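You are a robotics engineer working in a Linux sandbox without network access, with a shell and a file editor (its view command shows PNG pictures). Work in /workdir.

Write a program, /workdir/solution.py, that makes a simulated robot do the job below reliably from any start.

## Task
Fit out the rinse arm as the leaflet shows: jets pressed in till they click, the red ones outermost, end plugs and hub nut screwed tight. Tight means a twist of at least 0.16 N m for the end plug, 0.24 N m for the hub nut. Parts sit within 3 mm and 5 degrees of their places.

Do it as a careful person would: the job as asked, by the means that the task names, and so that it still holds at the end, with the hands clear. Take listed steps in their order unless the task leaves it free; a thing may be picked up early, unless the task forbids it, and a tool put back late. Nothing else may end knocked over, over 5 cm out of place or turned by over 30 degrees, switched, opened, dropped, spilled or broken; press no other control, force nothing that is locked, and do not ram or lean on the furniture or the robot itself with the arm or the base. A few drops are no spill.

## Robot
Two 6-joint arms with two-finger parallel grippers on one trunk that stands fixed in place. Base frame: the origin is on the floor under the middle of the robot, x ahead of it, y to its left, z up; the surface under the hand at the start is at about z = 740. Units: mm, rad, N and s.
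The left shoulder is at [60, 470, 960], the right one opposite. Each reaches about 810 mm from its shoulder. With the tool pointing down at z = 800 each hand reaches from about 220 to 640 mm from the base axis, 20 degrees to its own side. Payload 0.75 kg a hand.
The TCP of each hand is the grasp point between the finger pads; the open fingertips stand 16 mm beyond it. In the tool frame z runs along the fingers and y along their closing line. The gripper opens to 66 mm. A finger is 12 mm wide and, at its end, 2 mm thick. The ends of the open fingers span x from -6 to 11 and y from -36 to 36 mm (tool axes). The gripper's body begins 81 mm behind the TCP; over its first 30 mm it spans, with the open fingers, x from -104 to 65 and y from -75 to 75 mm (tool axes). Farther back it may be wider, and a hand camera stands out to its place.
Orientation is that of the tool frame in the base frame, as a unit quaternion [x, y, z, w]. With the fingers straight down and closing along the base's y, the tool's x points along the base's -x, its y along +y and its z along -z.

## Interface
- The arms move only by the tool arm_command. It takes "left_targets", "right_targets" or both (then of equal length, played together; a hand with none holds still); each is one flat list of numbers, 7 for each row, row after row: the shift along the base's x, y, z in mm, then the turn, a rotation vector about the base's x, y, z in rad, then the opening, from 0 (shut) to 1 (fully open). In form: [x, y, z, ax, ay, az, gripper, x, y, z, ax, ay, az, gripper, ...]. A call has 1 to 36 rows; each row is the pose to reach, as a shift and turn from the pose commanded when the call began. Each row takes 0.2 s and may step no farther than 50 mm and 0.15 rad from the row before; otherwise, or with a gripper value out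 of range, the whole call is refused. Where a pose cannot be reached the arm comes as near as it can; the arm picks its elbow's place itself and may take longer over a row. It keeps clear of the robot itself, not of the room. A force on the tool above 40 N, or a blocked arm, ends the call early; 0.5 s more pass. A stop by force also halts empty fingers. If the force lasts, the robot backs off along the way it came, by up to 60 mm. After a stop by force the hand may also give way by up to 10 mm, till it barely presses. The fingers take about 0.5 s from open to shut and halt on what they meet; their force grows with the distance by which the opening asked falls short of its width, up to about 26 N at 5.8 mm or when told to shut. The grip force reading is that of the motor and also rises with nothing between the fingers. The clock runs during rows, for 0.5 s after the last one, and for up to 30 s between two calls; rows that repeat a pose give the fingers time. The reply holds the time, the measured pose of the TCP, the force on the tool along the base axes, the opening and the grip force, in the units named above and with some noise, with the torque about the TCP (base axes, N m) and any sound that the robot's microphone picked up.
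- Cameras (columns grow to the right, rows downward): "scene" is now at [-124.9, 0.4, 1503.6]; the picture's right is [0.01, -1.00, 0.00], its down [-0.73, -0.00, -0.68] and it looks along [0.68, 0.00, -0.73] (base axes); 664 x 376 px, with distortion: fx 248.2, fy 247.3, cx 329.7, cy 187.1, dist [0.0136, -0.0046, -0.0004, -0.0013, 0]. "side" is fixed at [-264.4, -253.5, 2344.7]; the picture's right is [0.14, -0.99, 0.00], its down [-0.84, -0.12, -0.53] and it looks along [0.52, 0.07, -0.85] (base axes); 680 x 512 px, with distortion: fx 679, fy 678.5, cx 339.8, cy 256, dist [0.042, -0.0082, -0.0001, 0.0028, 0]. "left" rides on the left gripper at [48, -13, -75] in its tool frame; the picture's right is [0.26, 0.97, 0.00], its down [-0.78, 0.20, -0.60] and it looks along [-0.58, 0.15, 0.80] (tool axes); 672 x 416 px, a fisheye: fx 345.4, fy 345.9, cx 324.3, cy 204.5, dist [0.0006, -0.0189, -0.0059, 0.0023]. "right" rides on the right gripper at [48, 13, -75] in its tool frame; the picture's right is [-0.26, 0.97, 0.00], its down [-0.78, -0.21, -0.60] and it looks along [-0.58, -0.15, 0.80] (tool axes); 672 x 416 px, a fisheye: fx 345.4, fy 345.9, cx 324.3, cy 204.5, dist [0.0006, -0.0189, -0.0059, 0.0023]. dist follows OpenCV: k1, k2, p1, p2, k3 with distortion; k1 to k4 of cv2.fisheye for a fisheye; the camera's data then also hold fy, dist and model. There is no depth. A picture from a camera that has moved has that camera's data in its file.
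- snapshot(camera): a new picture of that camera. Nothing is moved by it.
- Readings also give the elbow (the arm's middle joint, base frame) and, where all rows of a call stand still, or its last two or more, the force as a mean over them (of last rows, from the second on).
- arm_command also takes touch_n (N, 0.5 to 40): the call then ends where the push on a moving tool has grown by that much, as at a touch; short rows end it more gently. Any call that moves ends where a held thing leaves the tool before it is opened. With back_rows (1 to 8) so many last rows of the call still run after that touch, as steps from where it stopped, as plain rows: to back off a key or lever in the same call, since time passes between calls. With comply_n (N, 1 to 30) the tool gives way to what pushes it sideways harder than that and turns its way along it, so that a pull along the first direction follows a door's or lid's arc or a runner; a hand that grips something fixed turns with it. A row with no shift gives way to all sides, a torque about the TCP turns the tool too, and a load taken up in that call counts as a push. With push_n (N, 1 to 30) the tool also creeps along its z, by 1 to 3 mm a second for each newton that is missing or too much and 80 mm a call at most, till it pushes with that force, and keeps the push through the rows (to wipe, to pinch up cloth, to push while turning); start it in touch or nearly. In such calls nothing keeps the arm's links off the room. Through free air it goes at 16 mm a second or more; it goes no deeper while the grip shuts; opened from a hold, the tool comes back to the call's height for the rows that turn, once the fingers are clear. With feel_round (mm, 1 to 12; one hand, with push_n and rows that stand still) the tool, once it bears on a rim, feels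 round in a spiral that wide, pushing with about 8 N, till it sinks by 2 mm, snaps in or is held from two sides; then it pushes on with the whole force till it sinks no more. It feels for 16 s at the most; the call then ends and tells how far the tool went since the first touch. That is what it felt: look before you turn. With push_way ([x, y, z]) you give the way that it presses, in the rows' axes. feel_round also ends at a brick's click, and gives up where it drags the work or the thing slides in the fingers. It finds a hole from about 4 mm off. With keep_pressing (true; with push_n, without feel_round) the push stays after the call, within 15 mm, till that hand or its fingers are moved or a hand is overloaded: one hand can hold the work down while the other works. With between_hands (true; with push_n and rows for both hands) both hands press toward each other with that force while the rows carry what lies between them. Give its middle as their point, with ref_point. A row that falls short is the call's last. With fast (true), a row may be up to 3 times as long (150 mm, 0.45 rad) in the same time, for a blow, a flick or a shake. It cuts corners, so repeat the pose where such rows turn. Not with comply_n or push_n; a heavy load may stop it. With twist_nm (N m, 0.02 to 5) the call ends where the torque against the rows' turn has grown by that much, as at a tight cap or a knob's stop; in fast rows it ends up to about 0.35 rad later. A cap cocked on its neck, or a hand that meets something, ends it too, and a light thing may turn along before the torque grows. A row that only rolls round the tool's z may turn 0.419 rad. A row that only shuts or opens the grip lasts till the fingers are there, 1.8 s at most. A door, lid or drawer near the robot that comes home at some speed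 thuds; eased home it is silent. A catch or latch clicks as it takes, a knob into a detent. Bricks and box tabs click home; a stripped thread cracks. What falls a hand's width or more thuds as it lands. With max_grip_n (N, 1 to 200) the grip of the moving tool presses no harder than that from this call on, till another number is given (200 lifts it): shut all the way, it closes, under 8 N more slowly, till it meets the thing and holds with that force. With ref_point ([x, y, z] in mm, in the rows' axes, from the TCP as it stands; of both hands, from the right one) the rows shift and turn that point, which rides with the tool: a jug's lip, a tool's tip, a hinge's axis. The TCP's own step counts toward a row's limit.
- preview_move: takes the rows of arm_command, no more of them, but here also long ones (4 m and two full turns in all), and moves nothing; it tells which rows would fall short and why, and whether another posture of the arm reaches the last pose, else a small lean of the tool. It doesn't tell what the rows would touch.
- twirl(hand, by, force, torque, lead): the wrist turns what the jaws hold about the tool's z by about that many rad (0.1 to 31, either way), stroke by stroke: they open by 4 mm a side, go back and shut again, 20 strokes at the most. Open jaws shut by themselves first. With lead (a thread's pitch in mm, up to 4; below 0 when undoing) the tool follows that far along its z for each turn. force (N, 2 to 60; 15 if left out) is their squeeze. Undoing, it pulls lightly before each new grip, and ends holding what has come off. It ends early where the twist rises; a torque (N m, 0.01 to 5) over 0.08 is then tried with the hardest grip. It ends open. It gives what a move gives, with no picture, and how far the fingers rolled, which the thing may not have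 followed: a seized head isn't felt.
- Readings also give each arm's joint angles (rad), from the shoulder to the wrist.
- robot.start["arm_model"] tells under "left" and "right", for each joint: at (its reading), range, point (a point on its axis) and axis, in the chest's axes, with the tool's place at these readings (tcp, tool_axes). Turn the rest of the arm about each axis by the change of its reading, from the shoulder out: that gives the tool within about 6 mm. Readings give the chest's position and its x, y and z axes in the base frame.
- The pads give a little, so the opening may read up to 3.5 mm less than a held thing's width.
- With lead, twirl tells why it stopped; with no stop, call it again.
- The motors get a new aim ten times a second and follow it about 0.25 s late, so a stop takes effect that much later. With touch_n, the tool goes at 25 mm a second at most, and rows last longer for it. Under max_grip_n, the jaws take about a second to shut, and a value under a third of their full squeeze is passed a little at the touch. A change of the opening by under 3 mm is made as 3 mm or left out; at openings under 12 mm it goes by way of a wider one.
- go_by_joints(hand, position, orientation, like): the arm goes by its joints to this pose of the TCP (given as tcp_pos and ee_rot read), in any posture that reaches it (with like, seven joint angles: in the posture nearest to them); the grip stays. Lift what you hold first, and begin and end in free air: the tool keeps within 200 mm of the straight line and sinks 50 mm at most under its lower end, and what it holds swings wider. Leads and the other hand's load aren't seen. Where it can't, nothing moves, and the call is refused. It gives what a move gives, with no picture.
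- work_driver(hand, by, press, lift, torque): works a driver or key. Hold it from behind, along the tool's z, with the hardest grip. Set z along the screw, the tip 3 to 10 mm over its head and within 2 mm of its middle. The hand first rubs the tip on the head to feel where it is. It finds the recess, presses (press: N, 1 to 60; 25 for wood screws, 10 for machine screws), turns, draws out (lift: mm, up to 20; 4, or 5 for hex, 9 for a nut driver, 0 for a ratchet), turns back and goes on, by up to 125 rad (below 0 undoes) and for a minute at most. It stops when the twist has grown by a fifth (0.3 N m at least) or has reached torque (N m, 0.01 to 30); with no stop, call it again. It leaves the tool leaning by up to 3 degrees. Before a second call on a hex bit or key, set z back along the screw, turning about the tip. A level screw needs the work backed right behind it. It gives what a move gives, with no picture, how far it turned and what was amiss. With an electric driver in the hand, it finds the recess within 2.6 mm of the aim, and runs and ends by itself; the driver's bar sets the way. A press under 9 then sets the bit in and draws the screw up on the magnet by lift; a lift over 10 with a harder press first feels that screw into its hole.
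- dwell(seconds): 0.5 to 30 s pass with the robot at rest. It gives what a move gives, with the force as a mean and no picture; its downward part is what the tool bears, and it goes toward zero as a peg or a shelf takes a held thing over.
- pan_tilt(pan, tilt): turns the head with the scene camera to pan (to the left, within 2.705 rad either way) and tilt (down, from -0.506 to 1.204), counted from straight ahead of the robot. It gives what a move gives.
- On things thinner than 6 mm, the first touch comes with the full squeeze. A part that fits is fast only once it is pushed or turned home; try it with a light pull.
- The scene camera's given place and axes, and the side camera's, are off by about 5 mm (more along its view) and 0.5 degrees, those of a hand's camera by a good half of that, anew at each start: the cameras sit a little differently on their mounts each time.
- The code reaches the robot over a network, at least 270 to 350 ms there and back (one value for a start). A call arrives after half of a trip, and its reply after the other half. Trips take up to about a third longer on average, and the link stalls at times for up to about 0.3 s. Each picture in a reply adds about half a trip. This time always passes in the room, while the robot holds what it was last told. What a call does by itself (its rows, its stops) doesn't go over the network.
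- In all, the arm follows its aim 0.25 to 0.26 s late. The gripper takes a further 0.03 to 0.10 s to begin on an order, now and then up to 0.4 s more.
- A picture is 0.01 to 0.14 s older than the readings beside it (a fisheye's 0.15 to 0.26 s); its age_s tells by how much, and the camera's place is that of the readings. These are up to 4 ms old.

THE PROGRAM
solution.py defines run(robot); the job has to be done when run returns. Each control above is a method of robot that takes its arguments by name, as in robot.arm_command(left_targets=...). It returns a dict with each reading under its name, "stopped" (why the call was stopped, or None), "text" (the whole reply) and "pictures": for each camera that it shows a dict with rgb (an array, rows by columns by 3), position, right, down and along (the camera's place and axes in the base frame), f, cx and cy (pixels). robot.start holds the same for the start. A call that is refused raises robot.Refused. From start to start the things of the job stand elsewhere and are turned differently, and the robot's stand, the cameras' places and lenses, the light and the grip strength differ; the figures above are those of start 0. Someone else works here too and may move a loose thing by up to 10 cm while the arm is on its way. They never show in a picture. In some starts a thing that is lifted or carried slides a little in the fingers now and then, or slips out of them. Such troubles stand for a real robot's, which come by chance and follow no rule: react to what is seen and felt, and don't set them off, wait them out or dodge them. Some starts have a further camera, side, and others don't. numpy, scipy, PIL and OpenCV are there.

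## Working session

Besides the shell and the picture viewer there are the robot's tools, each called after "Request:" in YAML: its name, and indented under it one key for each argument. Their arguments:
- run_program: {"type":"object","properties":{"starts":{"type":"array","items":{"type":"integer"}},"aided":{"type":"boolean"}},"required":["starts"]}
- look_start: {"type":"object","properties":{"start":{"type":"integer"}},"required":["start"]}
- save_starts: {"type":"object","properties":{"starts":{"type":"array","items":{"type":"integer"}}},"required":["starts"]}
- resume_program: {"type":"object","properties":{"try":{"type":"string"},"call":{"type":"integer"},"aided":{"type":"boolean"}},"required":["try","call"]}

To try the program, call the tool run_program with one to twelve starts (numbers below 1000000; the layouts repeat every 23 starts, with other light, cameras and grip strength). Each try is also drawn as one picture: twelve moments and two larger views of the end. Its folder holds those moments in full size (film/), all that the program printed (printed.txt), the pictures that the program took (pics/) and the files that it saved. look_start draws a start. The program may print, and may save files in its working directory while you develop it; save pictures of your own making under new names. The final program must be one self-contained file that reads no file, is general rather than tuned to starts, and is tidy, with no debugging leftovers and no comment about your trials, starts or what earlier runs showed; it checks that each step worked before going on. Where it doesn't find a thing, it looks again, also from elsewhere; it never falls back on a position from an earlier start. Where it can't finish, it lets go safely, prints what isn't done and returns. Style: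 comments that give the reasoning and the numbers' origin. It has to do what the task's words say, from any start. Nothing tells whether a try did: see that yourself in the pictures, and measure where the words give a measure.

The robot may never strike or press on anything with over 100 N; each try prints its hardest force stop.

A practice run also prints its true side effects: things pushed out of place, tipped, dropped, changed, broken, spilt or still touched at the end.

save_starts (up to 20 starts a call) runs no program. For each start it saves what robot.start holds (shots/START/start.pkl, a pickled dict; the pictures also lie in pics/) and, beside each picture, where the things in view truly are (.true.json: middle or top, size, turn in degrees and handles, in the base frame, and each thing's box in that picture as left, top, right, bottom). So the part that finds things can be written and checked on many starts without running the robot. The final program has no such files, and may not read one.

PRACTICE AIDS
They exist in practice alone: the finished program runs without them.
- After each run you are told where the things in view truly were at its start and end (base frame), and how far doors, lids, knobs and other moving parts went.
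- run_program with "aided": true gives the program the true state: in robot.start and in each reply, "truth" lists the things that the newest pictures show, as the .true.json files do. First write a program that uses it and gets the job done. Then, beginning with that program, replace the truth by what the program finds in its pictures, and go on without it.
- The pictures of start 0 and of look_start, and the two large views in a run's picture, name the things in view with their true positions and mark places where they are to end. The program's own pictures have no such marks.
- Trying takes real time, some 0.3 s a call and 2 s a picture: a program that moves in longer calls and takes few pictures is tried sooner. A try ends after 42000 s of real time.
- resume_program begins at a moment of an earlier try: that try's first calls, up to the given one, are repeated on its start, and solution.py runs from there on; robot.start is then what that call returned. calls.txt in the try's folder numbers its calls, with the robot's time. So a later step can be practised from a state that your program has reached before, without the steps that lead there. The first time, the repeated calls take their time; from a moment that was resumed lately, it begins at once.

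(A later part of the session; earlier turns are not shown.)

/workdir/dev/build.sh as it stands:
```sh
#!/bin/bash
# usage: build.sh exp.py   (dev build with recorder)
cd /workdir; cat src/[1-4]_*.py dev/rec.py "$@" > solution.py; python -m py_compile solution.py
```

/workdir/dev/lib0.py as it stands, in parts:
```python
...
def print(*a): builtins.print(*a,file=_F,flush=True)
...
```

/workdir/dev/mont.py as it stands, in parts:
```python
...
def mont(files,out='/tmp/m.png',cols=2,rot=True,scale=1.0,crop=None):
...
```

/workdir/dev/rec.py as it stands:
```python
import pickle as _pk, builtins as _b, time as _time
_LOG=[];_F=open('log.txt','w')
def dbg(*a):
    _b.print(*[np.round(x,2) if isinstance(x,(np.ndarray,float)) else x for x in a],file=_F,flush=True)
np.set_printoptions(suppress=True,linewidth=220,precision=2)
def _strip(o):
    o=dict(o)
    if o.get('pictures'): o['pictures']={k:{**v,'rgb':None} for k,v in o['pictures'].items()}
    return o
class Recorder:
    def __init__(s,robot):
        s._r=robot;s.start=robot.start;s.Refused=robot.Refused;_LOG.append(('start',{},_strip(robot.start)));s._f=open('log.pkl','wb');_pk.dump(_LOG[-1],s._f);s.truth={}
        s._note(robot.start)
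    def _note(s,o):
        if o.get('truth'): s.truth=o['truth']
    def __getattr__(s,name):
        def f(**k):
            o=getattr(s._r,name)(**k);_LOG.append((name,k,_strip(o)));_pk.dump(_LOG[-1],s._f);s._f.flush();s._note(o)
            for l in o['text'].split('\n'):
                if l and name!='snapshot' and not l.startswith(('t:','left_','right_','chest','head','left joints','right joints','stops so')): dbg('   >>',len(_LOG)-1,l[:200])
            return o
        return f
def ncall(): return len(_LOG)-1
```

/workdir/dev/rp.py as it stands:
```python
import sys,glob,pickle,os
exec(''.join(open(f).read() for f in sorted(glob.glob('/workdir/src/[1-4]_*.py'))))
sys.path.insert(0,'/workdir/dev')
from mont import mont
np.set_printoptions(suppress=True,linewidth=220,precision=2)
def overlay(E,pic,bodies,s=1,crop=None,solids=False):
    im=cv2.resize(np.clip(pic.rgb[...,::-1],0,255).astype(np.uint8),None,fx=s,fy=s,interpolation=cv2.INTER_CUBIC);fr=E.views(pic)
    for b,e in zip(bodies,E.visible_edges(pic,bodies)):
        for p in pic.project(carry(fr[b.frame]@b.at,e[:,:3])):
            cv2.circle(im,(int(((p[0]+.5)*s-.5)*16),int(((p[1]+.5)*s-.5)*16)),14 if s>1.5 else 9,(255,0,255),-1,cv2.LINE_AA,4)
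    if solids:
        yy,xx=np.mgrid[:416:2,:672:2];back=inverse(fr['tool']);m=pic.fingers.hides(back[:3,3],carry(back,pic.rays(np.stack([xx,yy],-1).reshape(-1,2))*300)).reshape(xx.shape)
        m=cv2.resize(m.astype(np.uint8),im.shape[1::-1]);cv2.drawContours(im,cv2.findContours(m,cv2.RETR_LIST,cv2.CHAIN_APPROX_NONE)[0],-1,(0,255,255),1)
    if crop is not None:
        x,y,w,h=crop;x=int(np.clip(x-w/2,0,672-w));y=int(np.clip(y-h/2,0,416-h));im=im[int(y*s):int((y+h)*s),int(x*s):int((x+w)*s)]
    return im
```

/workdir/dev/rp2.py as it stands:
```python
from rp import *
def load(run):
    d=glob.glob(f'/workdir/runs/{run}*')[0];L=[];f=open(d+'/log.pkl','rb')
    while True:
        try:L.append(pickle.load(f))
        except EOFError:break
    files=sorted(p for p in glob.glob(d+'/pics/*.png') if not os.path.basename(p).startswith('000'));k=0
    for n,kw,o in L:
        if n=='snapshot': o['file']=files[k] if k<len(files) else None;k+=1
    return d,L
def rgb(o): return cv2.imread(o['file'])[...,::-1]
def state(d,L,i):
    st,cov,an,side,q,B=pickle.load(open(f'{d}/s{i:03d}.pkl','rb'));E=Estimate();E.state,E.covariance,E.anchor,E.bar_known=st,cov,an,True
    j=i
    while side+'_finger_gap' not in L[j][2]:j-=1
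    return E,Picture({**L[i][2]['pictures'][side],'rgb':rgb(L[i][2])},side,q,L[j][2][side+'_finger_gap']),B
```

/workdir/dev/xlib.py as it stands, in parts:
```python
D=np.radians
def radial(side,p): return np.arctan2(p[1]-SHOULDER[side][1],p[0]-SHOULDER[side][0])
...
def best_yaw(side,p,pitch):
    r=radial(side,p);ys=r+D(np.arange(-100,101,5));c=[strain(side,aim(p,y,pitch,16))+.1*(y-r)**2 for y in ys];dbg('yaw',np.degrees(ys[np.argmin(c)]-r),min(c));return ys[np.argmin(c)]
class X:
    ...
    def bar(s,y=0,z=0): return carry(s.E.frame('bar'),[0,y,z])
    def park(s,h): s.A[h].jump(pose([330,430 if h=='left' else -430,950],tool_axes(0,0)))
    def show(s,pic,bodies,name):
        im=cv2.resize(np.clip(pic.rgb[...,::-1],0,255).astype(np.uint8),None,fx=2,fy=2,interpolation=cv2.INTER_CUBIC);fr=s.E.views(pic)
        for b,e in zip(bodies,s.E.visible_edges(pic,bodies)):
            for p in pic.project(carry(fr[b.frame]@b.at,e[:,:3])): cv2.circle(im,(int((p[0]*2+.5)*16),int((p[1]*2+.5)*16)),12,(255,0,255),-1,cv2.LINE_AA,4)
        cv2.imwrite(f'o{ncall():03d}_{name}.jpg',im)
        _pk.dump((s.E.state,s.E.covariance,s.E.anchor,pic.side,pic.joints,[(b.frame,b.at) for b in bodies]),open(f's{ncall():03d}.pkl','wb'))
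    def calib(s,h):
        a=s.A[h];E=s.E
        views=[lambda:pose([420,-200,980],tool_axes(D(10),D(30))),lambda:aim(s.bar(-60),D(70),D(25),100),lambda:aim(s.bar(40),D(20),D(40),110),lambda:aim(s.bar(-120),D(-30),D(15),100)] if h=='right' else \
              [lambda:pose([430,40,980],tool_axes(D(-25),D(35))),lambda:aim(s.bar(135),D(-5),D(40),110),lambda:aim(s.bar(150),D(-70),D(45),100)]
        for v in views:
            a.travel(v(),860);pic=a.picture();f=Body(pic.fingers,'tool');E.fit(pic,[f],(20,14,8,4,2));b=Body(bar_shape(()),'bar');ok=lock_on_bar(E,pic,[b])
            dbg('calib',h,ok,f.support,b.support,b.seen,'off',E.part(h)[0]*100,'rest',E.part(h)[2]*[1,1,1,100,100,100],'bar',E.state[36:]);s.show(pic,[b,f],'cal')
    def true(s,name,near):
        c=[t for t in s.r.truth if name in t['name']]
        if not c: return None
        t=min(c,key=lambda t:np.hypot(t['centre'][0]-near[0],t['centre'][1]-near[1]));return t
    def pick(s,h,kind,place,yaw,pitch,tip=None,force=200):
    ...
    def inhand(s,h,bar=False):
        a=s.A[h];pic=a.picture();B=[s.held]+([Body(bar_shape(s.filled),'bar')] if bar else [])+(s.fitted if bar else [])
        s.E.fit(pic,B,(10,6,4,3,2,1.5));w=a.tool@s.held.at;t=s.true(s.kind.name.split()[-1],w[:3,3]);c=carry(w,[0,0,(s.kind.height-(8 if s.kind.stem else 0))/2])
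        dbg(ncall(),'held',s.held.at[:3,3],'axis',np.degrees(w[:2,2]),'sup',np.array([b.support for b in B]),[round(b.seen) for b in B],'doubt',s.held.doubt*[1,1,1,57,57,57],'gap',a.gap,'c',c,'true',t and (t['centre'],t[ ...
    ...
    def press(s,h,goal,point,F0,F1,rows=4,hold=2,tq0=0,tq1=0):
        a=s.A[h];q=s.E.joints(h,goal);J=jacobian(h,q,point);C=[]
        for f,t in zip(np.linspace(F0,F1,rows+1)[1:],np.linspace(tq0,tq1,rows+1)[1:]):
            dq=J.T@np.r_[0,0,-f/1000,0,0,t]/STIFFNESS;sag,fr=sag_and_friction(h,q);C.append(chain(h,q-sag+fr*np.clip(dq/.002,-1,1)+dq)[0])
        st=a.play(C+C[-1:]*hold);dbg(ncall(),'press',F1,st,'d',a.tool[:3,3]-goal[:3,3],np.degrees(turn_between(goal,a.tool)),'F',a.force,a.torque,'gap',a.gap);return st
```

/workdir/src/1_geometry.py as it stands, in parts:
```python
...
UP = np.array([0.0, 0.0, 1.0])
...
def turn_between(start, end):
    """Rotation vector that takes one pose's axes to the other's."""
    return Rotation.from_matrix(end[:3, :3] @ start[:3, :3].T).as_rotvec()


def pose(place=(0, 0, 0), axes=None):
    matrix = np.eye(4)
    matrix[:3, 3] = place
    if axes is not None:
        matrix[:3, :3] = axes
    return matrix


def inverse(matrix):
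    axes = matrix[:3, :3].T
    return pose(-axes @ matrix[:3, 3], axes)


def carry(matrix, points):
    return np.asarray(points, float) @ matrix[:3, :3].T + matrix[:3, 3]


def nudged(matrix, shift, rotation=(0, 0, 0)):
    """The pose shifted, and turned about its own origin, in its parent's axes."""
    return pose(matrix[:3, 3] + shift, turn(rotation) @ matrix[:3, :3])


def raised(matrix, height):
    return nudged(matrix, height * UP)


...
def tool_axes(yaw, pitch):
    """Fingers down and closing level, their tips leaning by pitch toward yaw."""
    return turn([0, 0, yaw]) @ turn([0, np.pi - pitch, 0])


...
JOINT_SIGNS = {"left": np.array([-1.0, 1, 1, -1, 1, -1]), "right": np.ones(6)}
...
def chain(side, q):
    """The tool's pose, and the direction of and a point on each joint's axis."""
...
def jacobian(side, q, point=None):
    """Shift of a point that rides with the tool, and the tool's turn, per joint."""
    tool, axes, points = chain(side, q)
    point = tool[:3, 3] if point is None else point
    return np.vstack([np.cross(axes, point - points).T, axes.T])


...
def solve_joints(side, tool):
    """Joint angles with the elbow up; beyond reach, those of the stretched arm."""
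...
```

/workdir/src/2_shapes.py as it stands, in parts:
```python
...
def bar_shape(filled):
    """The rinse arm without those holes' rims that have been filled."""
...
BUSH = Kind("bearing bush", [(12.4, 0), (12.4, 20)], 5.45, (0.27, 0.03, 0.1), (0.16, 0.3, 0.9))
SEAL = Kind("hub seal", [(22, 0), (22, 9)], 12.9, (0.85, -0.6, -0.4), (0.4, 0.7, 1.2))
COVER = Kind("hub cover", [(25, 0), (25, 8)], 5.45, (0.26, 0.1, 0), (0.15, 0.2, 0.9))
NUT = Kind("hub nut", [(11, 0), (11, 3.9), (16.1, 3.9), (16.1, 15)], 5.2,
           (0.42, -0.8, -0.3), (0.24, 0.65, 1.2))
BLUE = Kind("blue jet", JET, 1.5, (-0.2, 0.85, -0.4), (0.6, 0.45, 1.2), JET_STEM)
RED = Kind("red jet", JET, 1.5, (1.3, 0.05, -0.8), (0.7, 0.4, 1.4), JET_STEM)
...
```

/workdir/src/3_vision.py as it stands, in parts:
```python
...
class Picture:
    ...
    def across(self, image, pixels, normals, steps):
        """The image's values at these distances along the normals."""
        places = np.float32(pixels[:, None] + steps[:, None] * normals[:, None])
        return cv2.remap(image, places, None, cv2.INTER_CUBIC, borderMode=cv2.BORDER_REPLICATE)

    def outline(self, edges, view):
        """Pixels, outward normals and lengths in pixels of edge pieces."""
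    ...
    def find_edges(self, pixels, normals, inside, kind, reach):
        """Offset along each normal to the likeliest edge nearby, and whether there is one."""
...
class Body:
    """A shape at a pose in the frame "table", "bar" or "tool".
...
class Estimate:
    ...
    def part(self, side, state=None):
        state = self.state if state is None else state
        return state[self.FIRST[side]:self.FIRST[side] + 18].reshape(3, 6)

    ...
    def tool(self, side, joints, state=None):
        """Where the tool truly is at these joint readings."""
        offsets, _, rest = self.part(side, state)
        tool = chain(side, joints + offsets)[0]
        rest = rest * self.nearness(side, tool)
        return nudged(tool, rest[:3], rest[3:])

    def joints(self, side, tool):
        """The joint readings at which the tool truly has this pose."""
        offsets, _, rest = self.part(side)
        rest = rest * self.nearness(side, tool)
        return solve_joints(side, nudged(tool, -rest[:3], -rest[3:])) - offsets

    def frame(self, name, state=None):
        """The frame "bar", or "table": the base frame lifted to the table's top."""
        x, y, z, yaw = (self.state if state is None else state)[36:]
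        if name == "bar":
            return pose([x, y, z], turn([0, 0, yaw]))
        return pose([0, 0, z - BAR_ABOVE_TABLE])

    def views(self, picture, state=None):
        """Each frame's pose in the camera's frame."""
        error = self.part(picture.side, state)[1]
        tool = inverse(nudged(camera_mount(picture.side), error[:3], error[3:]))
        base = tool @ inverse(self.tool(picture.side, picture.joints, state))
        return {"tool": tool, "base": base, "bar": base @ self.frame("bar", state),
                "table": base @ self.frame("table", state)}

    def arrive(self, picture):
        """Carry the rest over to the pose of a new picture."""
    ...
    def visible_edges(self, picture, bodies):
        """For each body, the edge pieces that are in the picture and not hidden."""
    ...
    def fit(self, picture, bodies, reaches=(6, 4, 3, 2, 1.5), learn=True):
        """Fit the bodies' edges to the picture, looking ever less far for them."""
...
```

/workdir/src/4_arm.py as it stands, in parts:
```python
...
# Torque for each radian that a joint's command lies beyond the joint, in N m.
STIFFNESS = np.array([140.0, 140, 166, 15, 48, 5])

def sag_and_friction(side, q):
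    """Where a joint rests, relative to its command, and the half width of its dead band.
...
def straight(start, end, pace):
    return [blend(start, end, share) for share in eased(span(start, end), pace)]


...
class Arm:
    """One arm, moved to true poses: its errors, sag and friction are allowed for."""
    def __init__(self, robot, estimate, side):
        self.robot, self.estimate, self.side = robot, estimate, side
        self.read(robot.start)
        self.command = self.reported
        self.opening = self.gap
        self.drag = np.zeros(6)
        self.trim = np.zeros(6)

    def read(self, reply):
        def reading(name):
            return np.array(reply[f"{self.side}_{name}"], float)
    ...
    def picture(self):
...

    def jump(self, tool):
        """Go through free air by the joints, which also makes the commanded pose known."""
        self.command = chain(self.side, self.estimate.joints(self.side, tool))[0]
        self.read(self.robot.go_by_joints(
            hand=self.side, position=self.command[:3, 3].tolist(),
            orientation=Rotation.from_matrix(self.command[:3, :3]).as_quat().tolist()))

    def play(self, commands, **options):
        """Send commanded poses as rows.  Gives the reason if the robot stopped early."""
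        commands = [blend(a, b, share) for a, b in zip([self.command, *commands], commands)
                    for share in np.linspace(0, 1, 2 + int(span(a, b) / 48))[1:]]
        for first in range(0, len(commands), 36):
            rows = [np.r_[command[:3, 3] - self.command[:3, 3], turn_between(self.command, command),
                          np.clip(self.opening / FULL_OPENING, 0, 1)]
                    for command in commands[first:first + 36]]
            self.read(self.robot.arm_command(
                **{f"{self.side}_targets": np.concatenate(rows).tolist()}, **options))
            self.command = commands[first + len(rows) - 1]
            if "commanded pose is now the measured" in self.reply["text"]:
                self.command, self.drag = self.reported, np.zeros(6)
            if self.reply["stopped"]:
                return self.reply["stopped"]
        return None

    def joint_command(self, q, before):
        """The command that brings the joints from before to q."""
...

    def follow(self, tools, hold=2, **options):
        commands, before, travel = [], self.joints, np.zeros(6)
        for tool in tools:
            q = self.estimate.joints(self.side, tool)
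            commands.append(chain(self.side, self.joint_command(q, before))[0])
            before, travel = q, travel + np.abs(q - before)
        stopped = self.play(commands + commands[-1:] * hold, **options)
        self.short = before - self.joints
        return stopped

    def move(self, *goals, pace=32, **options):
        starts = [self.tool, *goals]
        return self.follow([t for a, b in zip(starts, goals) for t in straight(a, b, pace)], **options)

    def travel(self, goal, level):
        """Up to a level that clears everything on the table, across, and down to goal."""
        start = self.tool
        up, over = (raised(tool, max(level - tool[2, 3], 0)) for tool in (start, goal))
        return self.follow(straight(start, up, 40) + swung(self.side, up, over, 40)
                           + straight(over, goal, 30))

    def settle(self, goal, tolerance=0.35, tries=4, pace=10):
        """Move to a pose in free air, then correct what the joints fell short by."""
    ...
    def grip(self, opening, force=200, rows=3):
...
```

```bash
cd /workdir/dev; cat > t4.py <<'E'
from rp2 import *
d,L=load('011');out=[]
for i in(27,36,45,67,76,107,116):
    E,pic,B=state(d,L,i);w=inverse(E.frame('bar'))@E.tool('right',pic.joints)@B[0][1];print(i,w[:3,3],E.state[36:39],E.part('right')[1]*[1,1,1,100,100,100])
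E,pic,B=state(d,L,45);out.append(overlay(E,pic,[Body(BLUE.seated,'tool',B[0][1]),Body(bar_shape([-95]),'bar')],2))
mont(out,cols=1)
# stiffness
class Fake: pass
cmd=None;rows=[]
for i,(n,k,o) in enumerate(L):
    if n=='go_by_joints' and k['hand']=='right': cmd=pose(k['position'],Rotation.from_quat(k['orientation']).as_matrix())
    if n=='arm_command' and 'right_targets' in k:
        r=np.reshape(k['right_targets'],(-1,7))[-1];cmd=nudged(cmd,r[:3],r[3:6])
        if o['stopped']:break
        f=Fake();f.start=o;a=Arm(f,None,'right');q=a.joints;qc=solve_joints('right',cmd);J=jacobian('right',q);tau=-J.T@np.r_[a.force/1000,a.torque]
        if i>27:print(i,(qc-q)*1000,tau)
        rows.append(np.r_[qc-q,tau])
R=np.array(rows)
for j in range(6):
    A=np.c_[R[-14:,j],np.ones(14)];c=np.linalg.lstsq(A,R[-14:,6+j],rcond=None)[0];print(j,c,(A@c-R[-14:,6+j]).std())
E
python t4.py
```

```text
27 [  1.32 -97.62  23.87] [ 584.83 -149.01  772.  ] [-0.67  1.67  0.86  0.2  -0.17 -0.05]
36 [  1.47 -94.75  -0.01] [ 584.43 -149.02  772.54] [-0.69  1.66  0.84  0.19 -0.14 -0.06]
45 [  1.13 -94.92  -1.35] [ 584.52 -149.07  772.53] [-0.69  1.66  0.84  0.19 -0.14 -0.06]
67 [ 5.88 97.88 35.26] [ 585.02 -149.64  771.61] [-0.67  1.68  0.86  0.21 -0.17 -0.05]
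76 [ 0.9  95.25  2.18] [ 584.93 -149.63  771.61] [-0.67  1.68  0.86  0.2  -0.17 -0.05]
107 [  5.09 139.82  41.33] [ 584.82 -149.79  771.29] [-0.65  1.67  0.87  0.2  -0.19 -0.05]
116 [  0.57 135.06   6.26] [ 584.97 -149.75  771.05] [-0.66  1.67  0.87  0.2  -0.18 -0.05]
28 [  3.63  -6.78 -14.94   0.15  -4.41   4.11] [-0.34 -0.22 -3.22 -0.01 -2.42  0.02]
29 [  3.53  -9.74 -10.31  -0.84  -1.66   3.78] [-0.37 -0.66 -2.8   0.03 -1.71  0.07]
30 [  2.35 -37.35  -3.65   2.51  -2.68  -1.01] [-0.13  0.16  3.98  0.02  2.73  0.06]
31 [ -2.88  -3.22 -19.41   0.89   7.3   -2.78] [ 0.45  0.48 -1.69  0.09 -1.37 -0.02]
32 [ -0.97  -7.93 -12.93  -2.44  -5.54   3.7 ] [-0.08 -0.66 -3.4   0.09 -2.31  0.05]
33 [  3.55 -15.21  -1.98  -8.32  -4.33   7.75] [0.01 1.26 1.17 0.05 0.53 0.04]
34 [ 3.37 -4.81 -6.75 -3.83 -0.61  6.3 ] [ 0.15  0.89 -0.73 -0.02 -0.86 -0.04]
35 [ 2.74 -9.22 -9.78 -3.83 -6.82  6.63] [-0.25 -1.32 -4.28  0.02 -2.6   0.03]
37 [ 0.98  1.64  9.59 -2.41  3.78  2.88] [-0.3   6.34  4.73 -0.15  1.62 -0.03]
38 [ 1.17 13.78 12.42 -4.07 13.77  2.32] [ 0.38  8.3   6.83 -0.02  2.3  -0.06]
39 [ 0.57 25.81 18.26 -2.44 17.46 -2.17] [ 0.12 11.84  9.23 -0.15  2.92 -0.05]
40 [ 0.33 37.95 23.53 -2.47 22.16 -2.89] [ 0.45 15.77 11.45 -0.15  3.28 -0.12]
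41 [ 1.42 50.17 29.61 -6.96 23.99 -1.13] [-0.59 16.32 10.32 -0.35  2.57 -0.09]
42 [ 0.64 62.25 35.36 -4.19 27.26 -3.98] [-0.1  20.03 12.15 -0.11  2.72 -0.01]
43 [ 0.2  73.9  41.63 -2.82 30.5  -6.43] [ 0.74 23.06 13.99 -0.12  3.07 -0.13]
0 [-90.53   0.14] 0.31973465424730835
1 [253.57   4.05] 2.321933250665427
2 [312.   2.] 1.7097608083766547
3 [15.9  -0.01] 0.10914163796892927
4 [126.22  -0.2 ] 1.3990738721552478
5 [ 8.41 -0.03] 0.051334238389093054
```

View /tmp/m.png

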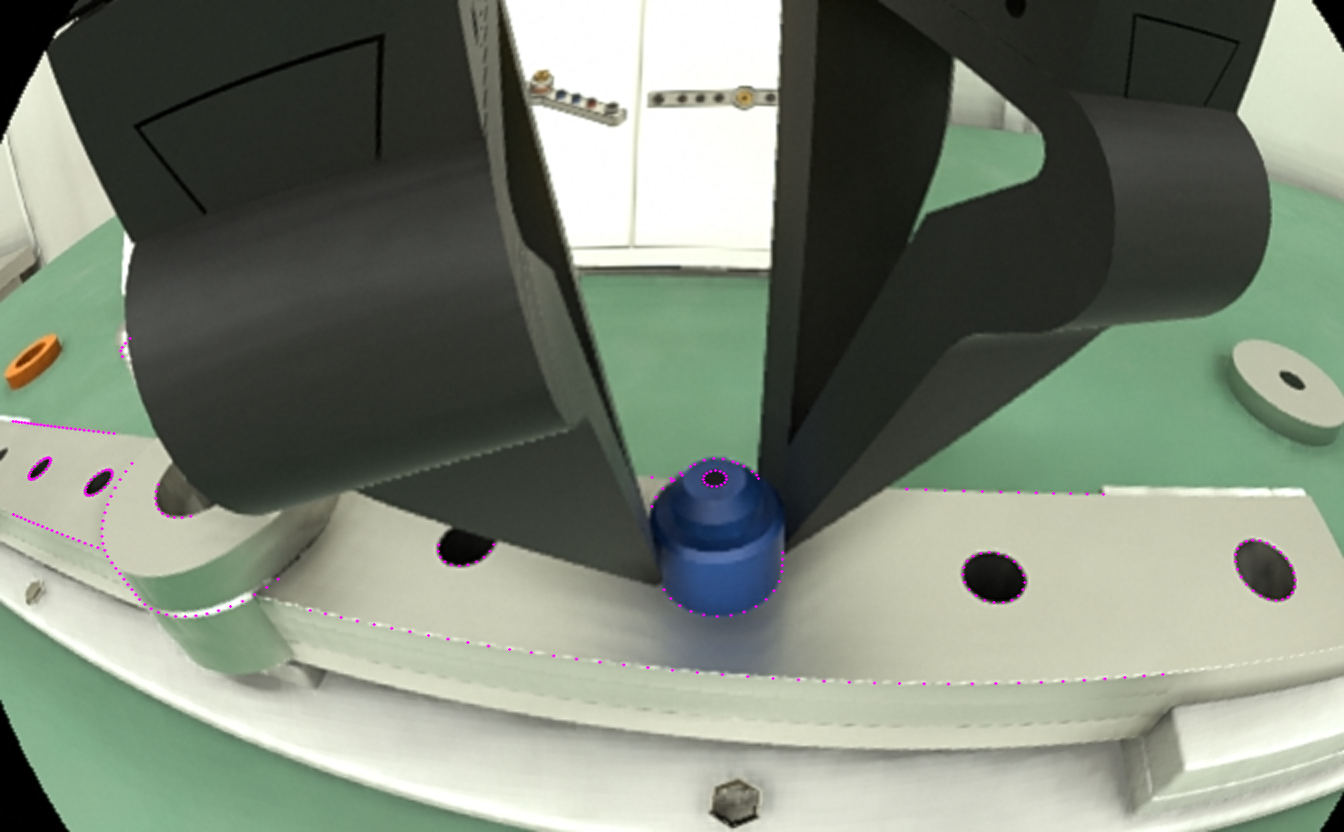

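```bash
cd /workdir/dev; cat > t5.py <<'E'
from rp2 import *
d,L=load('011')
for gam in(.6,1,1.5,2.2):
  o=[]
  for i,y in((36,-95),(45,-95),(76,95),(116,135)):
    E,pic,B=state(d,L,i);pic.rgb=np.float32(255*(pic.rgb/255)**gam)
    b=Body(BLUE.whole if y<100 else RED.whole,'tool',B[0][1],(2,1,2,.02,.02,.02));bar=Body(bar_shape([y]),'bar');E.arrive(pic);E.fit(pic,[b,bar],(3,2,1.5,1.5));w=inverse(E.frame('bar'))@E.tool('right',pic.joints)@b.at;o+=[w[:3,3]-[0,y,0],round(b.support,2)]
  print(gam,*o)
E,pic,B=state(d,L,45)
b=Body(bar_shape([-95]),'bar');e=E.visible_edges(pic,[b])[0];px,n,l=pic.outline(e,E.views(pic)['bar']);k=(e[:,9]==1)&(np.abs(e[:,1]+135)<10);o,f=pic.find_edges(px[k],n[k],e[k,9],None,2);st=np.arange(-4,4.1,.5)
print(pic.across(pic.rgb,px[k]+o[:,None]*n[k],n[k],st).mean((0,2)).round(),o.mean())
E
python t5.py
```

```text
0.6 [ 1.64  0.29 -0.24] 0.94 [ 1.27  0.13 -1.55] 0.97 [1.1  0.35 2.01] 0.86 [0.92 0.27 6.03] 0.94
1 [ 1.53  0.26 -0.05] 0.95 [ 1.12  0.09 -1.33] 0.97 [0.91 0.25 2.18] 0.79 [0.64 0.1  6.19] 0.94
1.5 [1.36 0.18 0.2 ] 0.86 [ 0.91  0.04 -1.06] 0.93 [0.7  0.11 2.36] 0.79 [ 0.36 -0.09  6.4 ] 0.98
2.2 [1.17 0.11 0.42] 0.79 [ 0.66 -0.05 -0.74] 0.86 [0.47 0.01 2.56] 0.75 [ 0.06 -0.3   6.63] 0.95
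[ 20.  20.  19.  17.  14.  17.  33.  64. 108. 154. 185. 198. 200. 198. 195. 194. 194.] 0.27351145968328505
```

```bash
cd /workdir/src; sed -i 's/^JET = .*/JET = [(8.85, 0), (8.85, 11.2), (8.25, 11.8), (6, 11.8), (6, 14.95), (3.85, 17.2)]/' 2_shapes.py
python - <<'E'
s=open('4_arm.py').read()
s=s.replace("np.array([140.0, 140, 166, 15, 48, 5])","np.array([260.0, 260, 320, 16, 70, 8])")
s=s.replace('''        self.trim = np.zeros(6)

''','''        self.trim = np.zeros(6)
        self.command_known = False

''',1)
a=s.index('        self.command = chain(self.side, self.estimate.joints(self.side, tool))[0]');b=s.index('    def play')
s=s[:a]+'''        q = self.estimate.joints(self.side, tool)
        self.command = chain(self.side, q - sag_and_friction(self.side, q)[0])[0]
        self.read(self.robot.go_by_joints(
            hand=self.side, position=self.command[:3, 3].tolist(),
            orientation=Rotation.from_matrix(self.command[:3, :3]).as_quat().tolist(),
            like=np.insert(q * JOINT_SIGNS[self.side], 2, 0).tolist()))
        self.command_known, self.drag, self.trim = True, np.zeros(6), np.zeros(6)

'''+s[b:]
s=s.replace('''                self.command, self.drag = self.reported, np.zeros(6)
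''','''                sag = sag_and_friction(self.side, self.joints)[0]
                self.command = chain(self.side, self.joints - sag)[0]
                self.command_known, self.drag = False, np.zeros(6)
''')
s=s.replace('''        start = self.tool
        up, over = (raised(tool, max(level - tool[2, 3], 0)) for tool in (start, goal))
        return self.follow(straight(start, up, 40) +''','''        up, over = (raised(tool, max(level - tool[2, 3], 0)) for tool in (self.tool, goal))
        if not self.command_known:
            self.move(up)
            self.jump(up)
        return self.follow(straight(self.tool, up, 40) +''')
open('4_arm.py','w').write(s)
E
cd ../dev; cat >> xlib.py <<'E'
    def inbar(s,h): return (inverse(s.E.frame('bar'))@s.A[h].tool@s.held.at)[:3,3]
    def relay(s,kind,place,spot,pitch,force=200):
        a=s.A['left'];s.pick('left',kind,place,None,D(pitch),force=force,tip=6 if kind is BUSH else None);t=carry(s.E.frame('table'),spot);yaw=best_yaw('left',t,D(pitch))
        a.travel(s.over(t+UP*15,yaw,D(pitch)),880);a.move(s.over(t-UP*.5,yaw,D(pitch)),pace=4);dbg('down',a.force);a.grip(min(66,2*kind.radius+16));a.move(raised(a.tool,60));s.park('left')
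    def lower(s,h,y,yaw,pitch,zs):
        a=s.A[h]
        for z in zs:
            g=s.over(s.bar(y,z),yaw,pitch);a.move(g,pace=3);dbg(ncall(),z,s.inbar(h),a.force,a.gap)
        return g
    def stroke(s,h,y,z,y0,y1,pitch,F=3,drop=0,pace=.1):
        a=s.A[h];n=int(abs(y1-y0)/pace)+1;C=[];before=a.joints
        for k in range(1,n+1):
            g=s.over(s.bar(y,z-drop*k/n),y0+(y1-y0)*k/n,pitch);q=s.E.joints(h,g);dq=jacobian(h,q,s.bar(y,z)).T@np.r_[0,0,-F/1000,0,0,0]/STIFFNESS
            C.append(chain(h,a.joint_command(q,before)+dq)[0]);before=q
        st=a.play(C+C[-1:]*3);tq=a.torque+np.cross(a.tool[:3,3]-s.bar(y,z),a.force)/1000
        dbg(ncall(),'stroke',np.degrees(y1),s.inbar(h),'lag',np.degrees(turn_between(g,a.tool)),(before-a.joints)*1000,'F',a.force,'tq',tq,'tz',float(tq@a.tool[:3,2]),a.gap)
E
cat > e3.py <<'E'
def run(robot):
    s=X(robot);s.park('right');s.A['left'].jump(pose([430,40,980],tool_axes(D(-25),D(35))));s.calib('left');a=s.A['right']
    s.relay(BUSH,[490,129,0],[480,-30,0],28)
    s.calib('right');yaw=radial('right',s.bar());h='right'
    def put(kind,pitch,hover,start,zs,F):
        a.travel(s.over(s.bar(0,hover),yaw,pitch),890);s.inhand(h,True)
        dbg('settle',a.settle(s.over(s.bar(0,start),yaw,pitch)),a.force,a.joints)
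        g=s.lower(h,0,yaw,pitch,zs);s.inhand(h,True);dbg(s.inbar(h))
        for f in F: s.press(h,g,s.bar(0,0),f-3,f);dbg(s.inbar(h))
        s.inhand(h,True);dbg(s.inbar(h));return g
    def leave(kind,g,z):
        a.move(g);a.grip(min(66,2*kind.radius+14));a.move(raised(g,50),pace=10);pic=a.picture();b=Body(kind.seated,'bar',pose([0,0,z]),(1,1,2,.02,.02,0));B=[b,Body(bar_shape(()),'bar')]+s.fitted;s.E.fit(pic,B);s.show(pic,B,'left');dbg('left at',b.at[:3,3],b.support,s.true(kind.name,s.bar()));s.fitted.append(Body(kind.seated,'bar',pose([0,0,z])))
    s.pick(h,BUSH,[480,-30,0],None,D(22),tip=14);leave(BUSH,put(BUSH,D(22),56,44,(40,36,25,13,9,5,1,-1),(3,6,9)),-1)
    s.park('right');s.relay(SEAL,[687,166,0],[480,-30,0],36,8)
    s.pick(h,SEAL,[480,-30,0],None,D(22),force=8);leave(SEAL,put(SEAL,D(22),56,22,(18,15,12,10),(3,6,9)),10)
    s.pick(h,COVER,[687,-425,0],None,D(25));leave(COVER,put(COVER,D(25),56,44,(40,36,30,24,21,19),(3,6)),19)
    p=D(22);s.pick(h,NUT,[599,-435,0],None,p,tip=6.5);yaw0=yaw;yaw=yaw0+D(50)
    put(NUT,p,56,44,(42,40,38,36),(3,))
    for k in range(6):
        z=s.inbar(h)[2];s.stroke(h,0,z,yaw0+D(50),yaw0,p);s.stroke(h,0,z,yaw0,yaw0-D(50),p);s.inhand(h,True);z=s.inbar(h)[2]
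        a.grip(44);s.stroke(h,0,z,yaw0-D(50),yaw0+D(50),p,0);a.grip(0)
E
./build.sh dev/xlib.py dev/e3.py
```

```text
(no output)
```

Request:
run_program:
  starts: [0]
  aided: true

```text
start 0: the program ran to its end; ended at 498 s after 232 calls; force stops 0; side effects: ra nut is still touched; picture: runs/012_start0/film.png
truly, at the start (base frame, mm): bearing bush middle [490.0, 129.0, 750.0], turned -87.0 degrees; hub seal middle [687.0, 166.0, 744.0], turned -125.0 degrees; hub cover middle [687.0, -425.0, 744.0], turned -95.0 degrees; red drive jet middle [386.0, -105.0, 760.0], turned -88.0 degrees; blue fan jet middle [384.0, -60.0, 760.0], turned -88.0 degrees; blue fan jet middle [388.0, -150.0, 760.0], turned -88.0 degrees; blue fan jet middle [396.0, -284.0, 760.0], turned -93.0 degrees; blue fan jet middle [398.0, -239.0, 760.0], turned -93.0 degrees; red drive jet middle [394.0, -329.0, 760.0], turned -93.0 degrees; end plug middle [382.0, -5.0, 759.0], turned -88.0 degrees; end plug middle [391.0, -384.0, 759.0], turned -93.0 degrees; hub nut middle [599.0, -435.0, 747.0], turned -127.0 degrees; left jet rack middle [385.0, -75.0, 748.0], turned -88.0 degrees; right jet rack middle [395.0, -314.0, 748.0], turned -93.0 degrees; rinse arm middle [585.0, -150.0, 785.0], turned -90.0 degrees
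truly, at the end (base frame, mm): bearing bush middle [586.0, -151.0, 785.0], turned -93.0 degrees; hub seal middle [579.0, -145.0, 799.0], turned 110.0 degrees; hub cover middle [586.0, -151.0, 807.0], turned -133.0 degrees; red drive jet middle [386.0, -105.0, 760.0], turned -88.0 degrees; blue fan jet middle [384.0, -60.0, 760.0], turned -88.0 degrees; blue fan jet middle [388.0, -150.0, 760.0], turned -88.0 degrees; blue fan jet middle [396.0, -284.0, 760.0], turned -93.0 degrees; blue fan jet middle [398.0, -239.0, 760.0], turned -93.0 degrees; red drive jet middle [394.0, -329.0, 760.0], turned -93.0 degrees; end plug middle [382.0, -5.0, 759.0], turned -88.0 degrees; end plug middle [391.0, -384.0, 759.0], turned -93.0 degrees; hub nut middle [585.0, -150.0, 819.0], turned 83.0 degrees; rinse arm middle [585.0, -150.0, 785.0], turned -90.0 degrees; left jet rack middle [385.0, -75.0, 748.0], turned -88.0 degrees; leaflet middle [846.0, -74.0, 873.0], turned -92.0 degrees; right jet rack middle [395.0, -314.0, 748.0], turned -93.0 degrees
```

```bash
cd /workdir/runs/012_start0; grep -v -e '^calib' -e '^look' -e '^lift' -e '^yaw' -e '^in tool' log.txt | sed -e 's/doubt \[[^]]*\]//; s/rest .*//; s/  */ /g' | cut -c1-190
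```

```text
at grasp [ 1.62 -1.01 1.74] [0.19 0.84 0.43] [ 7.2 -4.3 -6.6]
grip 23.2 25.8 [ 6.2 -3.3 -0.2] [-0.16 1.53 0.9 ]
24 held [ 7.36 -0.13 22.48] axis [0.53 0.02] sup [0.98] [514] gap 23.2 c [486.65 131.45 808.63] true ([489.0, 128.0, 808.0], 0) 
down [ 1.8 -2.3 2.6]
at grasp [-0.97 -0.85 -1.74] [-0.7 -0.39 0.24] [ 7.9 8. -6.2]
grip 23.6 26.1 [ 9.3 10.3 0. ] [-2.06 -0.06 1.52]
53 held [ 9.56 0.05 30.05] axis [0.32 0.52] sup [0.96] [536] gap 23.6 c [485.01 -32.89 806.72] true ([488.0, -36.0, 808.0], 0) 
55 held [ 9.53 0.08 30.01] axis [-0.53 -0.01] sup [0.98 0.95] [536, 1238] gap 23.6 c [ 584.37 -146.99 839.93] true ([586.0, -151.0, 840.0], 1) 
settle [0.51 0.4 1.01] [12.2 6.7 -3.4] [ 0.54 0.78 1.12 0.03 0.86 -0.02]
60 40 [-0.37 -0.47 38.6 ] [2.8 2. 4.1] 23.6
61 36 [-0.38 -0.29 35.78] [2.3 1.3 3.7] 23.6
62 25 [-0.27 0.04 24.59] [0.9 0.6 4. ] 23.6
63 13 [ 0.03 0.32 12.64] [1.8 0.5 3.5] 23.6
64 9 [-0.03 0.2 8.89] [-1.3 -0.8 5.2] 23.6
65 5 [0.74 0.54 8.09] [0.9 0.6 7.9] 23.6
66 1 [0.83 0.77 6.88] [-2.1 -0.4 9.8] 23.4
67 -1 [1.23 0.89 6.43] [-7.6 -3.9 13.1] 23.6
68 held [ 9.89 -0.02 29.94] axis [0.57 0.54] sup [0.73 0.87] [316, 1342] gap 23.6 c [ 584.09 -145.54 788.97] true ([586.0, -149.0, 790.0], 0) 
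[0.37 0.27 6.48]
69 press 3 None d [0.55 0.43 5.19] [-0.07 -0.21 0.08] F [-4.6 -1. 11.7] [ 0. 0.08 -0.03] gap 23.6
[0.23 0.03 4.84]
70 press 6 None d [0.58 0.46 4.51] [-0.05 -0.35 0.2 ] F [ 0.2 0.7 14.5] [-0.01 0.2 -0.08] gap 23.6
[0.33 0.08 4.17]
71 press 9 None d [0.45 0.51 1.88] [-0.45 -0.09 0.41] F [ 4.3 2.4 16.6] [-0.11 0.22 0. ] gap 23.6
[ 0.06 -0.09 1.52]
72 held [ 9.77 0.11 29.98] axis [1.01 0.96] sup [0.66 0.9 ] [293, 1338] gap 23.6 c [ 583.96 -145.64 784.06] true ([586.0, -149.0, 785.0], 1) 
[0.28 0.14 1.52]
left at [0.52 0.26 1.18] 0.98 {'name': 'bearing bush', 'centre': [586.0, -149.0, 785.0], 'size': [25.0, 25.0, 20.0], 'yaw': -82.0, 'tilt': 1, 'foot_top_z': [775.0, 796.0]}
at grasp [-0.99 0.13 -1.09] [0.65 0.55 0.62] [18.1 -8. -7.8]
grip 38.2 6.5 [11.2 -5.8 -0.4] [0.14 2.6 1.4 ]
93 held [ 1.05 1.24 28.62] axis [-1.58 2.24] sup [0.55] [754] gap 37.4 c [691.99 166.41 797.63] true ([689.0, 164.0, 802.0], 0) 
down [-9.9 9.2 4.1]
at grasp [0.66 0.77 0.99] [0.08 0.32 0.49] [1.5 1.7 3.8]
grip 38.5 7.0 [ 0.8 -0.2 5.4] [-0.21 -0.18 -0.66]
113 held [ 1.68 -1.42 26.92] axis [-3.97 -6.61] sup [0.54] [881] gap 37.3 c [481.35 -21.79 797.41] true ([478.0, -27.0, 805.0], 0) 
115 held [ 1.43 -1.55 27.5 ] axis [-0.66 -0.6 ] sup [0.53 0.91 0.34] [885, 1076, 206] gap 37.3 c [ 585.04 -146.51 833.96] true ([581.0, -151.0, 843.0], 8) 
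settle [-0.01 0.38 0.91] [19.4 11.6 -3.8] [ 0.56 0.91 0.93 -0.02 1.07 0.01]
120 18 [-0.26 -0.73 16.5 ] [-5.6 -3.7 4.2] 42.1
121 15 [ 0.73 -0.22 15.99] [-7.9 -4.8 3.6] 42.1
122 12 [ 0.82 -0.23 15.61] [-6.9 -5.3 7.1] 42.1
123 10 [ 2.05 0.6 13.29] [2.8 1.4 8.2] 42.1
124 held [ 4.94 0.04 18.31] axis [-0.53 1.39] sup [0.78 0.82 0. ] [970, 1053, 0] gap 42.1 c [ 580.11 -147.47 798.48] true ([582.0, -150.0, 800.0], 1) 
[-3.89 -0.98 21.18]
125 press 3 None d [1.6 0.24 2.11] [ 0.16 -0.38 -0.25] F [-3.1 -2.2 6.7] [ 0.2 -0.24 0.02] gap 42.1
[-4.11 -1.16 20.29]
126 press 6 None d [-0.24 -1.24 -2.53] [-0.32 0.31 0.04] F [-5.6 -3.3 8.3] [ 0.03 -0.37 0.03] gap 42.1
[-6.18 -2.78 15.65]
127 press 9 None d [-0.19 -1.48 -3.08] [-0.33 0.31 0.03] F [ 4.7 2.4 12.6] [-0.15 0.09 -0.01] gap 42.1
[-6.13 -3.03 15.1 ]
128 held [ 4.15 -0.96 21.44] axis [-5.16 1.42] sup [0.36 0.73 0. ] [924, 1047, 0] gap 42.1 c [ 579.28 -149.63 789.39] true ([580.0, -152.0, 797.0], 19) 
[-4.6 -3.11 12.09]
left at [-5.3 -1.85 19.55] 0.54 {'name': 'hub seal', 'centre': [580.0, -151.0, 797.0], 'size': [44.0, 44.0, 9.0], 'yaw': 164.0, 'tilt': 22, 'foot_top_z': [781.0, 812.0]}
at grasp [ 0.48 -0.22 -0.39] [ 1.59 -0.95 1.18] [18.5 1.8 -6.2]
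grip 48.6 25.9 [14.7 0.2 -0.1] [ 1.54 -1.72 2.09]
147 held [ 8.54 -0.03 19.38] axis [1.15 0.25] sup [0.88] [941] gap 48.6 c [ 683.2 -421.28 796.7 ] true ([682.0, -425.0, 798.0], 1) 
149 held [ 8.57 0.11 19.37] axis [ 0.15 -0.12] sup [0.96 0.87 0.23 0.02] [954, 1028, 192, 495] gap 48.6 c [ 582.2 -146.7 831.68] true ([583.0, -149.0, 833.0], 0) 
settle [ 0.4 0.39 -0.62] [ 1.4 1.5 -6.4] [ 0.54 0.77 1.2 0.02 0.73 -0.01]
154 40 [ 1.59 1.17 42.84] [3.7 2.2 4. ] 48.6
155 36 [ 2.8 1.2 41.67] [3. 1.8 4.8] 48.4
156 30 [ 3.87 2.24 40.55] [-1.6 0. 9.9] 47.9
157 24 [ 4.59 2.88 39.03] [-11.8 -7.4 13.7] 47.9
158 21 [ 5.39 3.42 37.59] [-2.6 -0.5 15.5] 47.9
159 19 [ 5.31 3.43 37.48] [-8.2 -4.8 16.1] 47.9
160 held [ 9.26 0.33 16.79] axis [0.14 0.81] sup [0.18 0.82 0.2 0.14] [955, 1009, 156, 536] gap 47.9 c [ 587.81 -144.36 815.38] true ([588.0, -148.0, 816.0], 37) 
[ 3.54 2.33 39.39]
161 press 3 None d [ 4.92 2.89 17.46] [ 0.86 -1.64 0. ] F [-3.8 -1.4 18.3] [-0.16 0.02 0. ] gap 47.9
[ 3.82 2.24 38.86]
162 press 6 None d [ 5. 2.99 17.06] [ 0.86 -1.77 0.29] F [ 2.2 2.2 20.8] [-0.22 0.19 0. ] gap 47.9
[ 3.94 2.34 38.46]
163 held [10.26 1.33 12.7 ] axis [ 2.93 -2.42] sup [0.17 0.87 0.32 0.14] [1026, 993, 143, 535] gap 47.9 c [ 585.44 -145.15 817.37] true ([588.0, -148.0, 816.0], 37) 
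[ 0.9 1.83 41.46]
 >> 165 right hand out of reach, approached as far as the arm can: row 1 (row 1: the arm can't take that pose from this posture; short by 0.0 mm and 0.052 rad)
left at [ 1.31 0.07 17.82] 0.19 {'name': 'hub cover', 'centre': [588.0, -148.0, 816.0], 'size': [50.0, 50.0, 8.0], 'yaw': -71.0, 'tilt': 37, 'foot_top_z': [795.0, 838.0]}
at grasp [-0.21 -1.32 -1.86] [-1.27 -2.32 -3.3 ] [-9.6 -1.8 2.1]
grip 29.0 26.4 [-10.3 -0.8 1.8] [-0.91 -2.41 -3.36]
183 held [ 6.84 -0.1 18.7 ] axis [ 0.31 -0.07] sup [0.99] [595] gap 29.0 c [ 600.28 -435.7 804.87] true ([598.0, -438.0, 807.0], 0) 
185 held [ 6.79 -0.12 18.8 ] axis [-0.83 -2.5 ] sup [1. 0.63 0. 0.28 0.34] [594, 203, 0, 44, 680] gap 29.0 c [ 583.99 -146.36 831.7 ] true ([585.0, -149.0, 836.0], 3) 
settle [-1.65 1.26 -3.38] [-11. -4.8 0.5] [ 0.41 0.9 0.96 0.48 1.06 -1.21]
190 42 [-2.31 3.89 40.55] [-9.7 -4.9 2.1] 29.0
191 40 [-2.58 5.12 40.34] [-14.7 -5.8 2.8] 29.0
192 38 [-1.81 7.09 40.93] [-10.2 -3.8 3.6] 29.0
193 36 [-1.46 7.13 40.62] [-3.5 -1.7 7.5] 29.0
194 held [ 6.98 -0.06 18.51] axis [-1.17 -2.17] sup [0.98 0.45 0. 0.11 0.34] [593, 196, 0, 72, 760] gap 29.0 c [ 583.28 -140.43 819.79] true ([584.0, -144.0, 824.0], 2) 
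[-1.56 6.64 40.39]
195 press 3 None d [-2.1 5.26 4.23] [ 2.85 -1.11 1.07] F [-6. 0.1 8.9] [ 0.07 -0.19 -0.16] gap 29.0
[-1.93 5.84 40.51]
196 held [ 6.95 -0.05 18.55] axis [-1.17 -1.99] sup [0.98 0.51 0. 0.1 0.32] [593, 206, 0, 79, 770] gap 29.0 c [ 582.94 -141.08 819.83] true ([584.0, -144.0, 824.0], 2) 
[-2.01 6.01 40.35]
197 stroke 31.7 [-0.86 -0.3 36.45] lag [ 1.05 -2.26 0.71] [ -0.08 20.38 -67.88 -1.29 90.61 14.07] F [10.2 4.4 -5.6] tq [ 0.13 0.02 -0.01] tz 0.07 29.9
198 stroke -18.3 [-2.03 -0.11 36.51] lag [-1.51 -1.79 1.1 ] [-14.56 11.85 -48.69 53.76 37.28 -29.11] F [-11.3 -8.5 3.5] tq [ 0.33 -0.22 0.27] tz -0.06 29.3
199 held [ 6.32 0.03 18.42] axis [-0.69 0.18] sup [0.97 0.78 0. 0.11 0.12] [590, 785, 0, 145, 641] gap 29.3 c [ 583.9 -146.6 817.74] true ([585.0, -150.0, 819.0], 0) 
201 stroke 81.7 [-1.72 1.91 37.21] lag [ 2.72 -0.69 0.27] [ 9.55 18.1 -54.6 -68.22 45.19 66.54] F [-14.7 -5.9 0.8] tq [ 0.23 -0.46 -0.19] tz -0.05 44.3
203 stroke 31.7 [-0.31 0.52 37.61] lag [ 0.88 -2.85 1.26] [ -1.89 24.02 -64.99 6.61 91.93 17.15] F [ 3.8 2.1 -3.7] tq [ 0.15 -0.25 0.06] tz -0.04 29.0
204 stroke -18.3 [ 0.51 -0.02 37.69] lag [-1.05 -2.41 1.32] [-11.46 19.68 -53.6 57.56 47.95 -30.81] F [-3.1 -4. 6.3] tq [0.14 0.01 0.23] tz -0.13 29.5
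205 held [ 7.33 0.06 17.89] axis [-0.6 0.01] sup [0.93 0.87 0. 0.11 0.12] [618, 761, 0, 153, 674] gap 29.5 c [ 584.25 -146.83 817.33] true ([585.0, -150.0, 819.0], 0) 
207 stroke 81.7 [-1.4 0.86 37.11] lag [ 2.75 -0.54 0.33] [ 12.06 14.56 -48.09 -72.52 35.54 71.65] F [-13.3 -4.1 1.7] tq [ 0.15 -0.46 -0.17] tz -0.08 43.6
209 stroke 31.7 [ 0.16 -0.14 37.43] lag [ 0.2 -2.82 1.67] [ -2.21 19.01 -54.37 18.18 79.8 17.45] F [ 6.6 2.9 -2.7] tq [-0.08 0.15 0.13] tz -0.11 29.7
210 stroke -18.3 [-4.18 2. 37.67] lag [-1.32 -2.01 0.61] [-20.31 17.4 -47.93 58.06 25.36 -46.12] F [-14.7 -12.2 8.4] tq [ 0.55 -0.29 0.32] tz 0.06 29.2
211 held [ 6.15 0.55 16.46] axis [-0.54 -1.75] sup [0.47 0.9 0. 0.15 0.15] [635, 805, 0, 152, 618] gap 29.2 c [ 580.6 -144.74 819.29] true ([587.0, -150.0, 819.0], 1) 
213 stroke 81.7 [-1.85 1.93 39.95] lag [ 2.68 -0.88 0.27] [ 8.49 15.99 -49.59 -79.13 38.56 78.36] F [-13.2 -4.7 2.1] tq [ 0.05 -0.43 -0.13] tz -0.13 44.3
215 stroke 31.7 [-0.89 -0.05 39.45] lag [ 1.93 -2.28 -0.57] [ -0.74 19.65 -62.8 28.94 92.75 -44.99] F [-9.1 -6.4 5.1] tq [ 0.53 -0.04 -0.03] tz 0.29 29.5
216 stroke -18.3 [-6.18 4.17 40.69] lag [-1.32 -1.71 0.88] [-23.67 17.18 -46.25 51.13 19.51 -40.16] F [-17.8 -13.6 9.6] tq [ 0.39 -0.25 0.45] tz -0.11 28.6
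217 held [ 8.75 1.47 11.54] axis [ 4.51 -2.7 ] sup [0.47 0.73 0. 0.21 0.2 ] [621, 849, 0, 157, 593] gap 28.6 c [ 575.31 -140.03 823.2 ] true ([589.0, -150.0, 820.0], 3) 
219 stroke 81.7 [-1.93 1.49 42.47] lag [ 2.79 -0.7 0.31] [ 9.49 6.05 -39.2 -96.08 18.74 95.17] F [-12.5 -3.7 2.1] tq [ 0.1 -0.28 -0.23] tz 0.0 43.7
221 stroke 31.7 [-0.52 6.18 46.12] lag [ 1.85 -3.03 1.14] [ -6.72 13.24 -44. 96.91 90.19 -91.01] F [-2. -0.8 6.3] tq [ 0.38 -0.08 0.1 ] tz 0.14 26.5
222 stroke -18.3 [ 8. -5.12 48.16] lag [-0.37 -3.27 -0.12] [ 3.32 13.41 -31.37 68.21 30.83 -55.38] F [-2.3 -7.7 8.1] tq [ 0.15 -0.19 0.22] tz -0.01 19.1
223 held [ 8.46 1.68 11.95] axis [-9.49 2.18] sup [0.27 0.26 0. 0. 0.14] [540, 639, 0, 0, 663] gap 19.1 c [ 593.23 -149.64 827.41] true ([576.0, -150.0, 821.0], 8) 
225 stroke 81.7 [-1.35 -0.44 45.75] lag [ 2.62 -0.44 0.61] [ 14.16 7.16 -39.37 -83.84 24.24 86.92] F [-12.5 -5. 2. ] tq [ 0.02 -0.32 -0.11] tz -0.09 43.7
227 stroke 31.7 [ 0.5 6.11 49.13] lag [ 1.23 -3.46 1.55] [ -9.06 17.71 -49.82 49.72 93.95 -30.89] F [-3.8 -2.9 3.8] tq [ 0.14 -0.39 0.1 ] tz -0.09 26.5
 >> 228 stopped in row 6 (right hand): the held thing left the tool; the commanded pose is now the measured one
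228 stroke -18.3 [ 4.09 9.3 55.91] lag [ 0.49 -4.52 22.78] [ 25.11 170.74 -328.32 48.42 407.61 226.43] F [ 3.4 3.8 -0.3] tq [-0.19 0.24 -0.17] tz 0.01 0.0
229 held [ 8.48 0.39 12.49] axis [-9.57 -1.83] sup [0.17 0.52 0. 0. 0.14] [281, 871, 0, 0, 679] gap 0.0 c [ 588.84 -138.89 834.81] true ([577.0, -150.0, 821.0], 8) 
231 stroke 81.7 [-1.53 -2.02 49.73] lag [-0.64 -0.25 0. ] [ -2.03 2.44 -19.48 9.49 17.12 1.78] F [-13.5 -5.8 0.6] tq [ 0.04 -0.37 -0.1 ] tz -0.07 43.9
```

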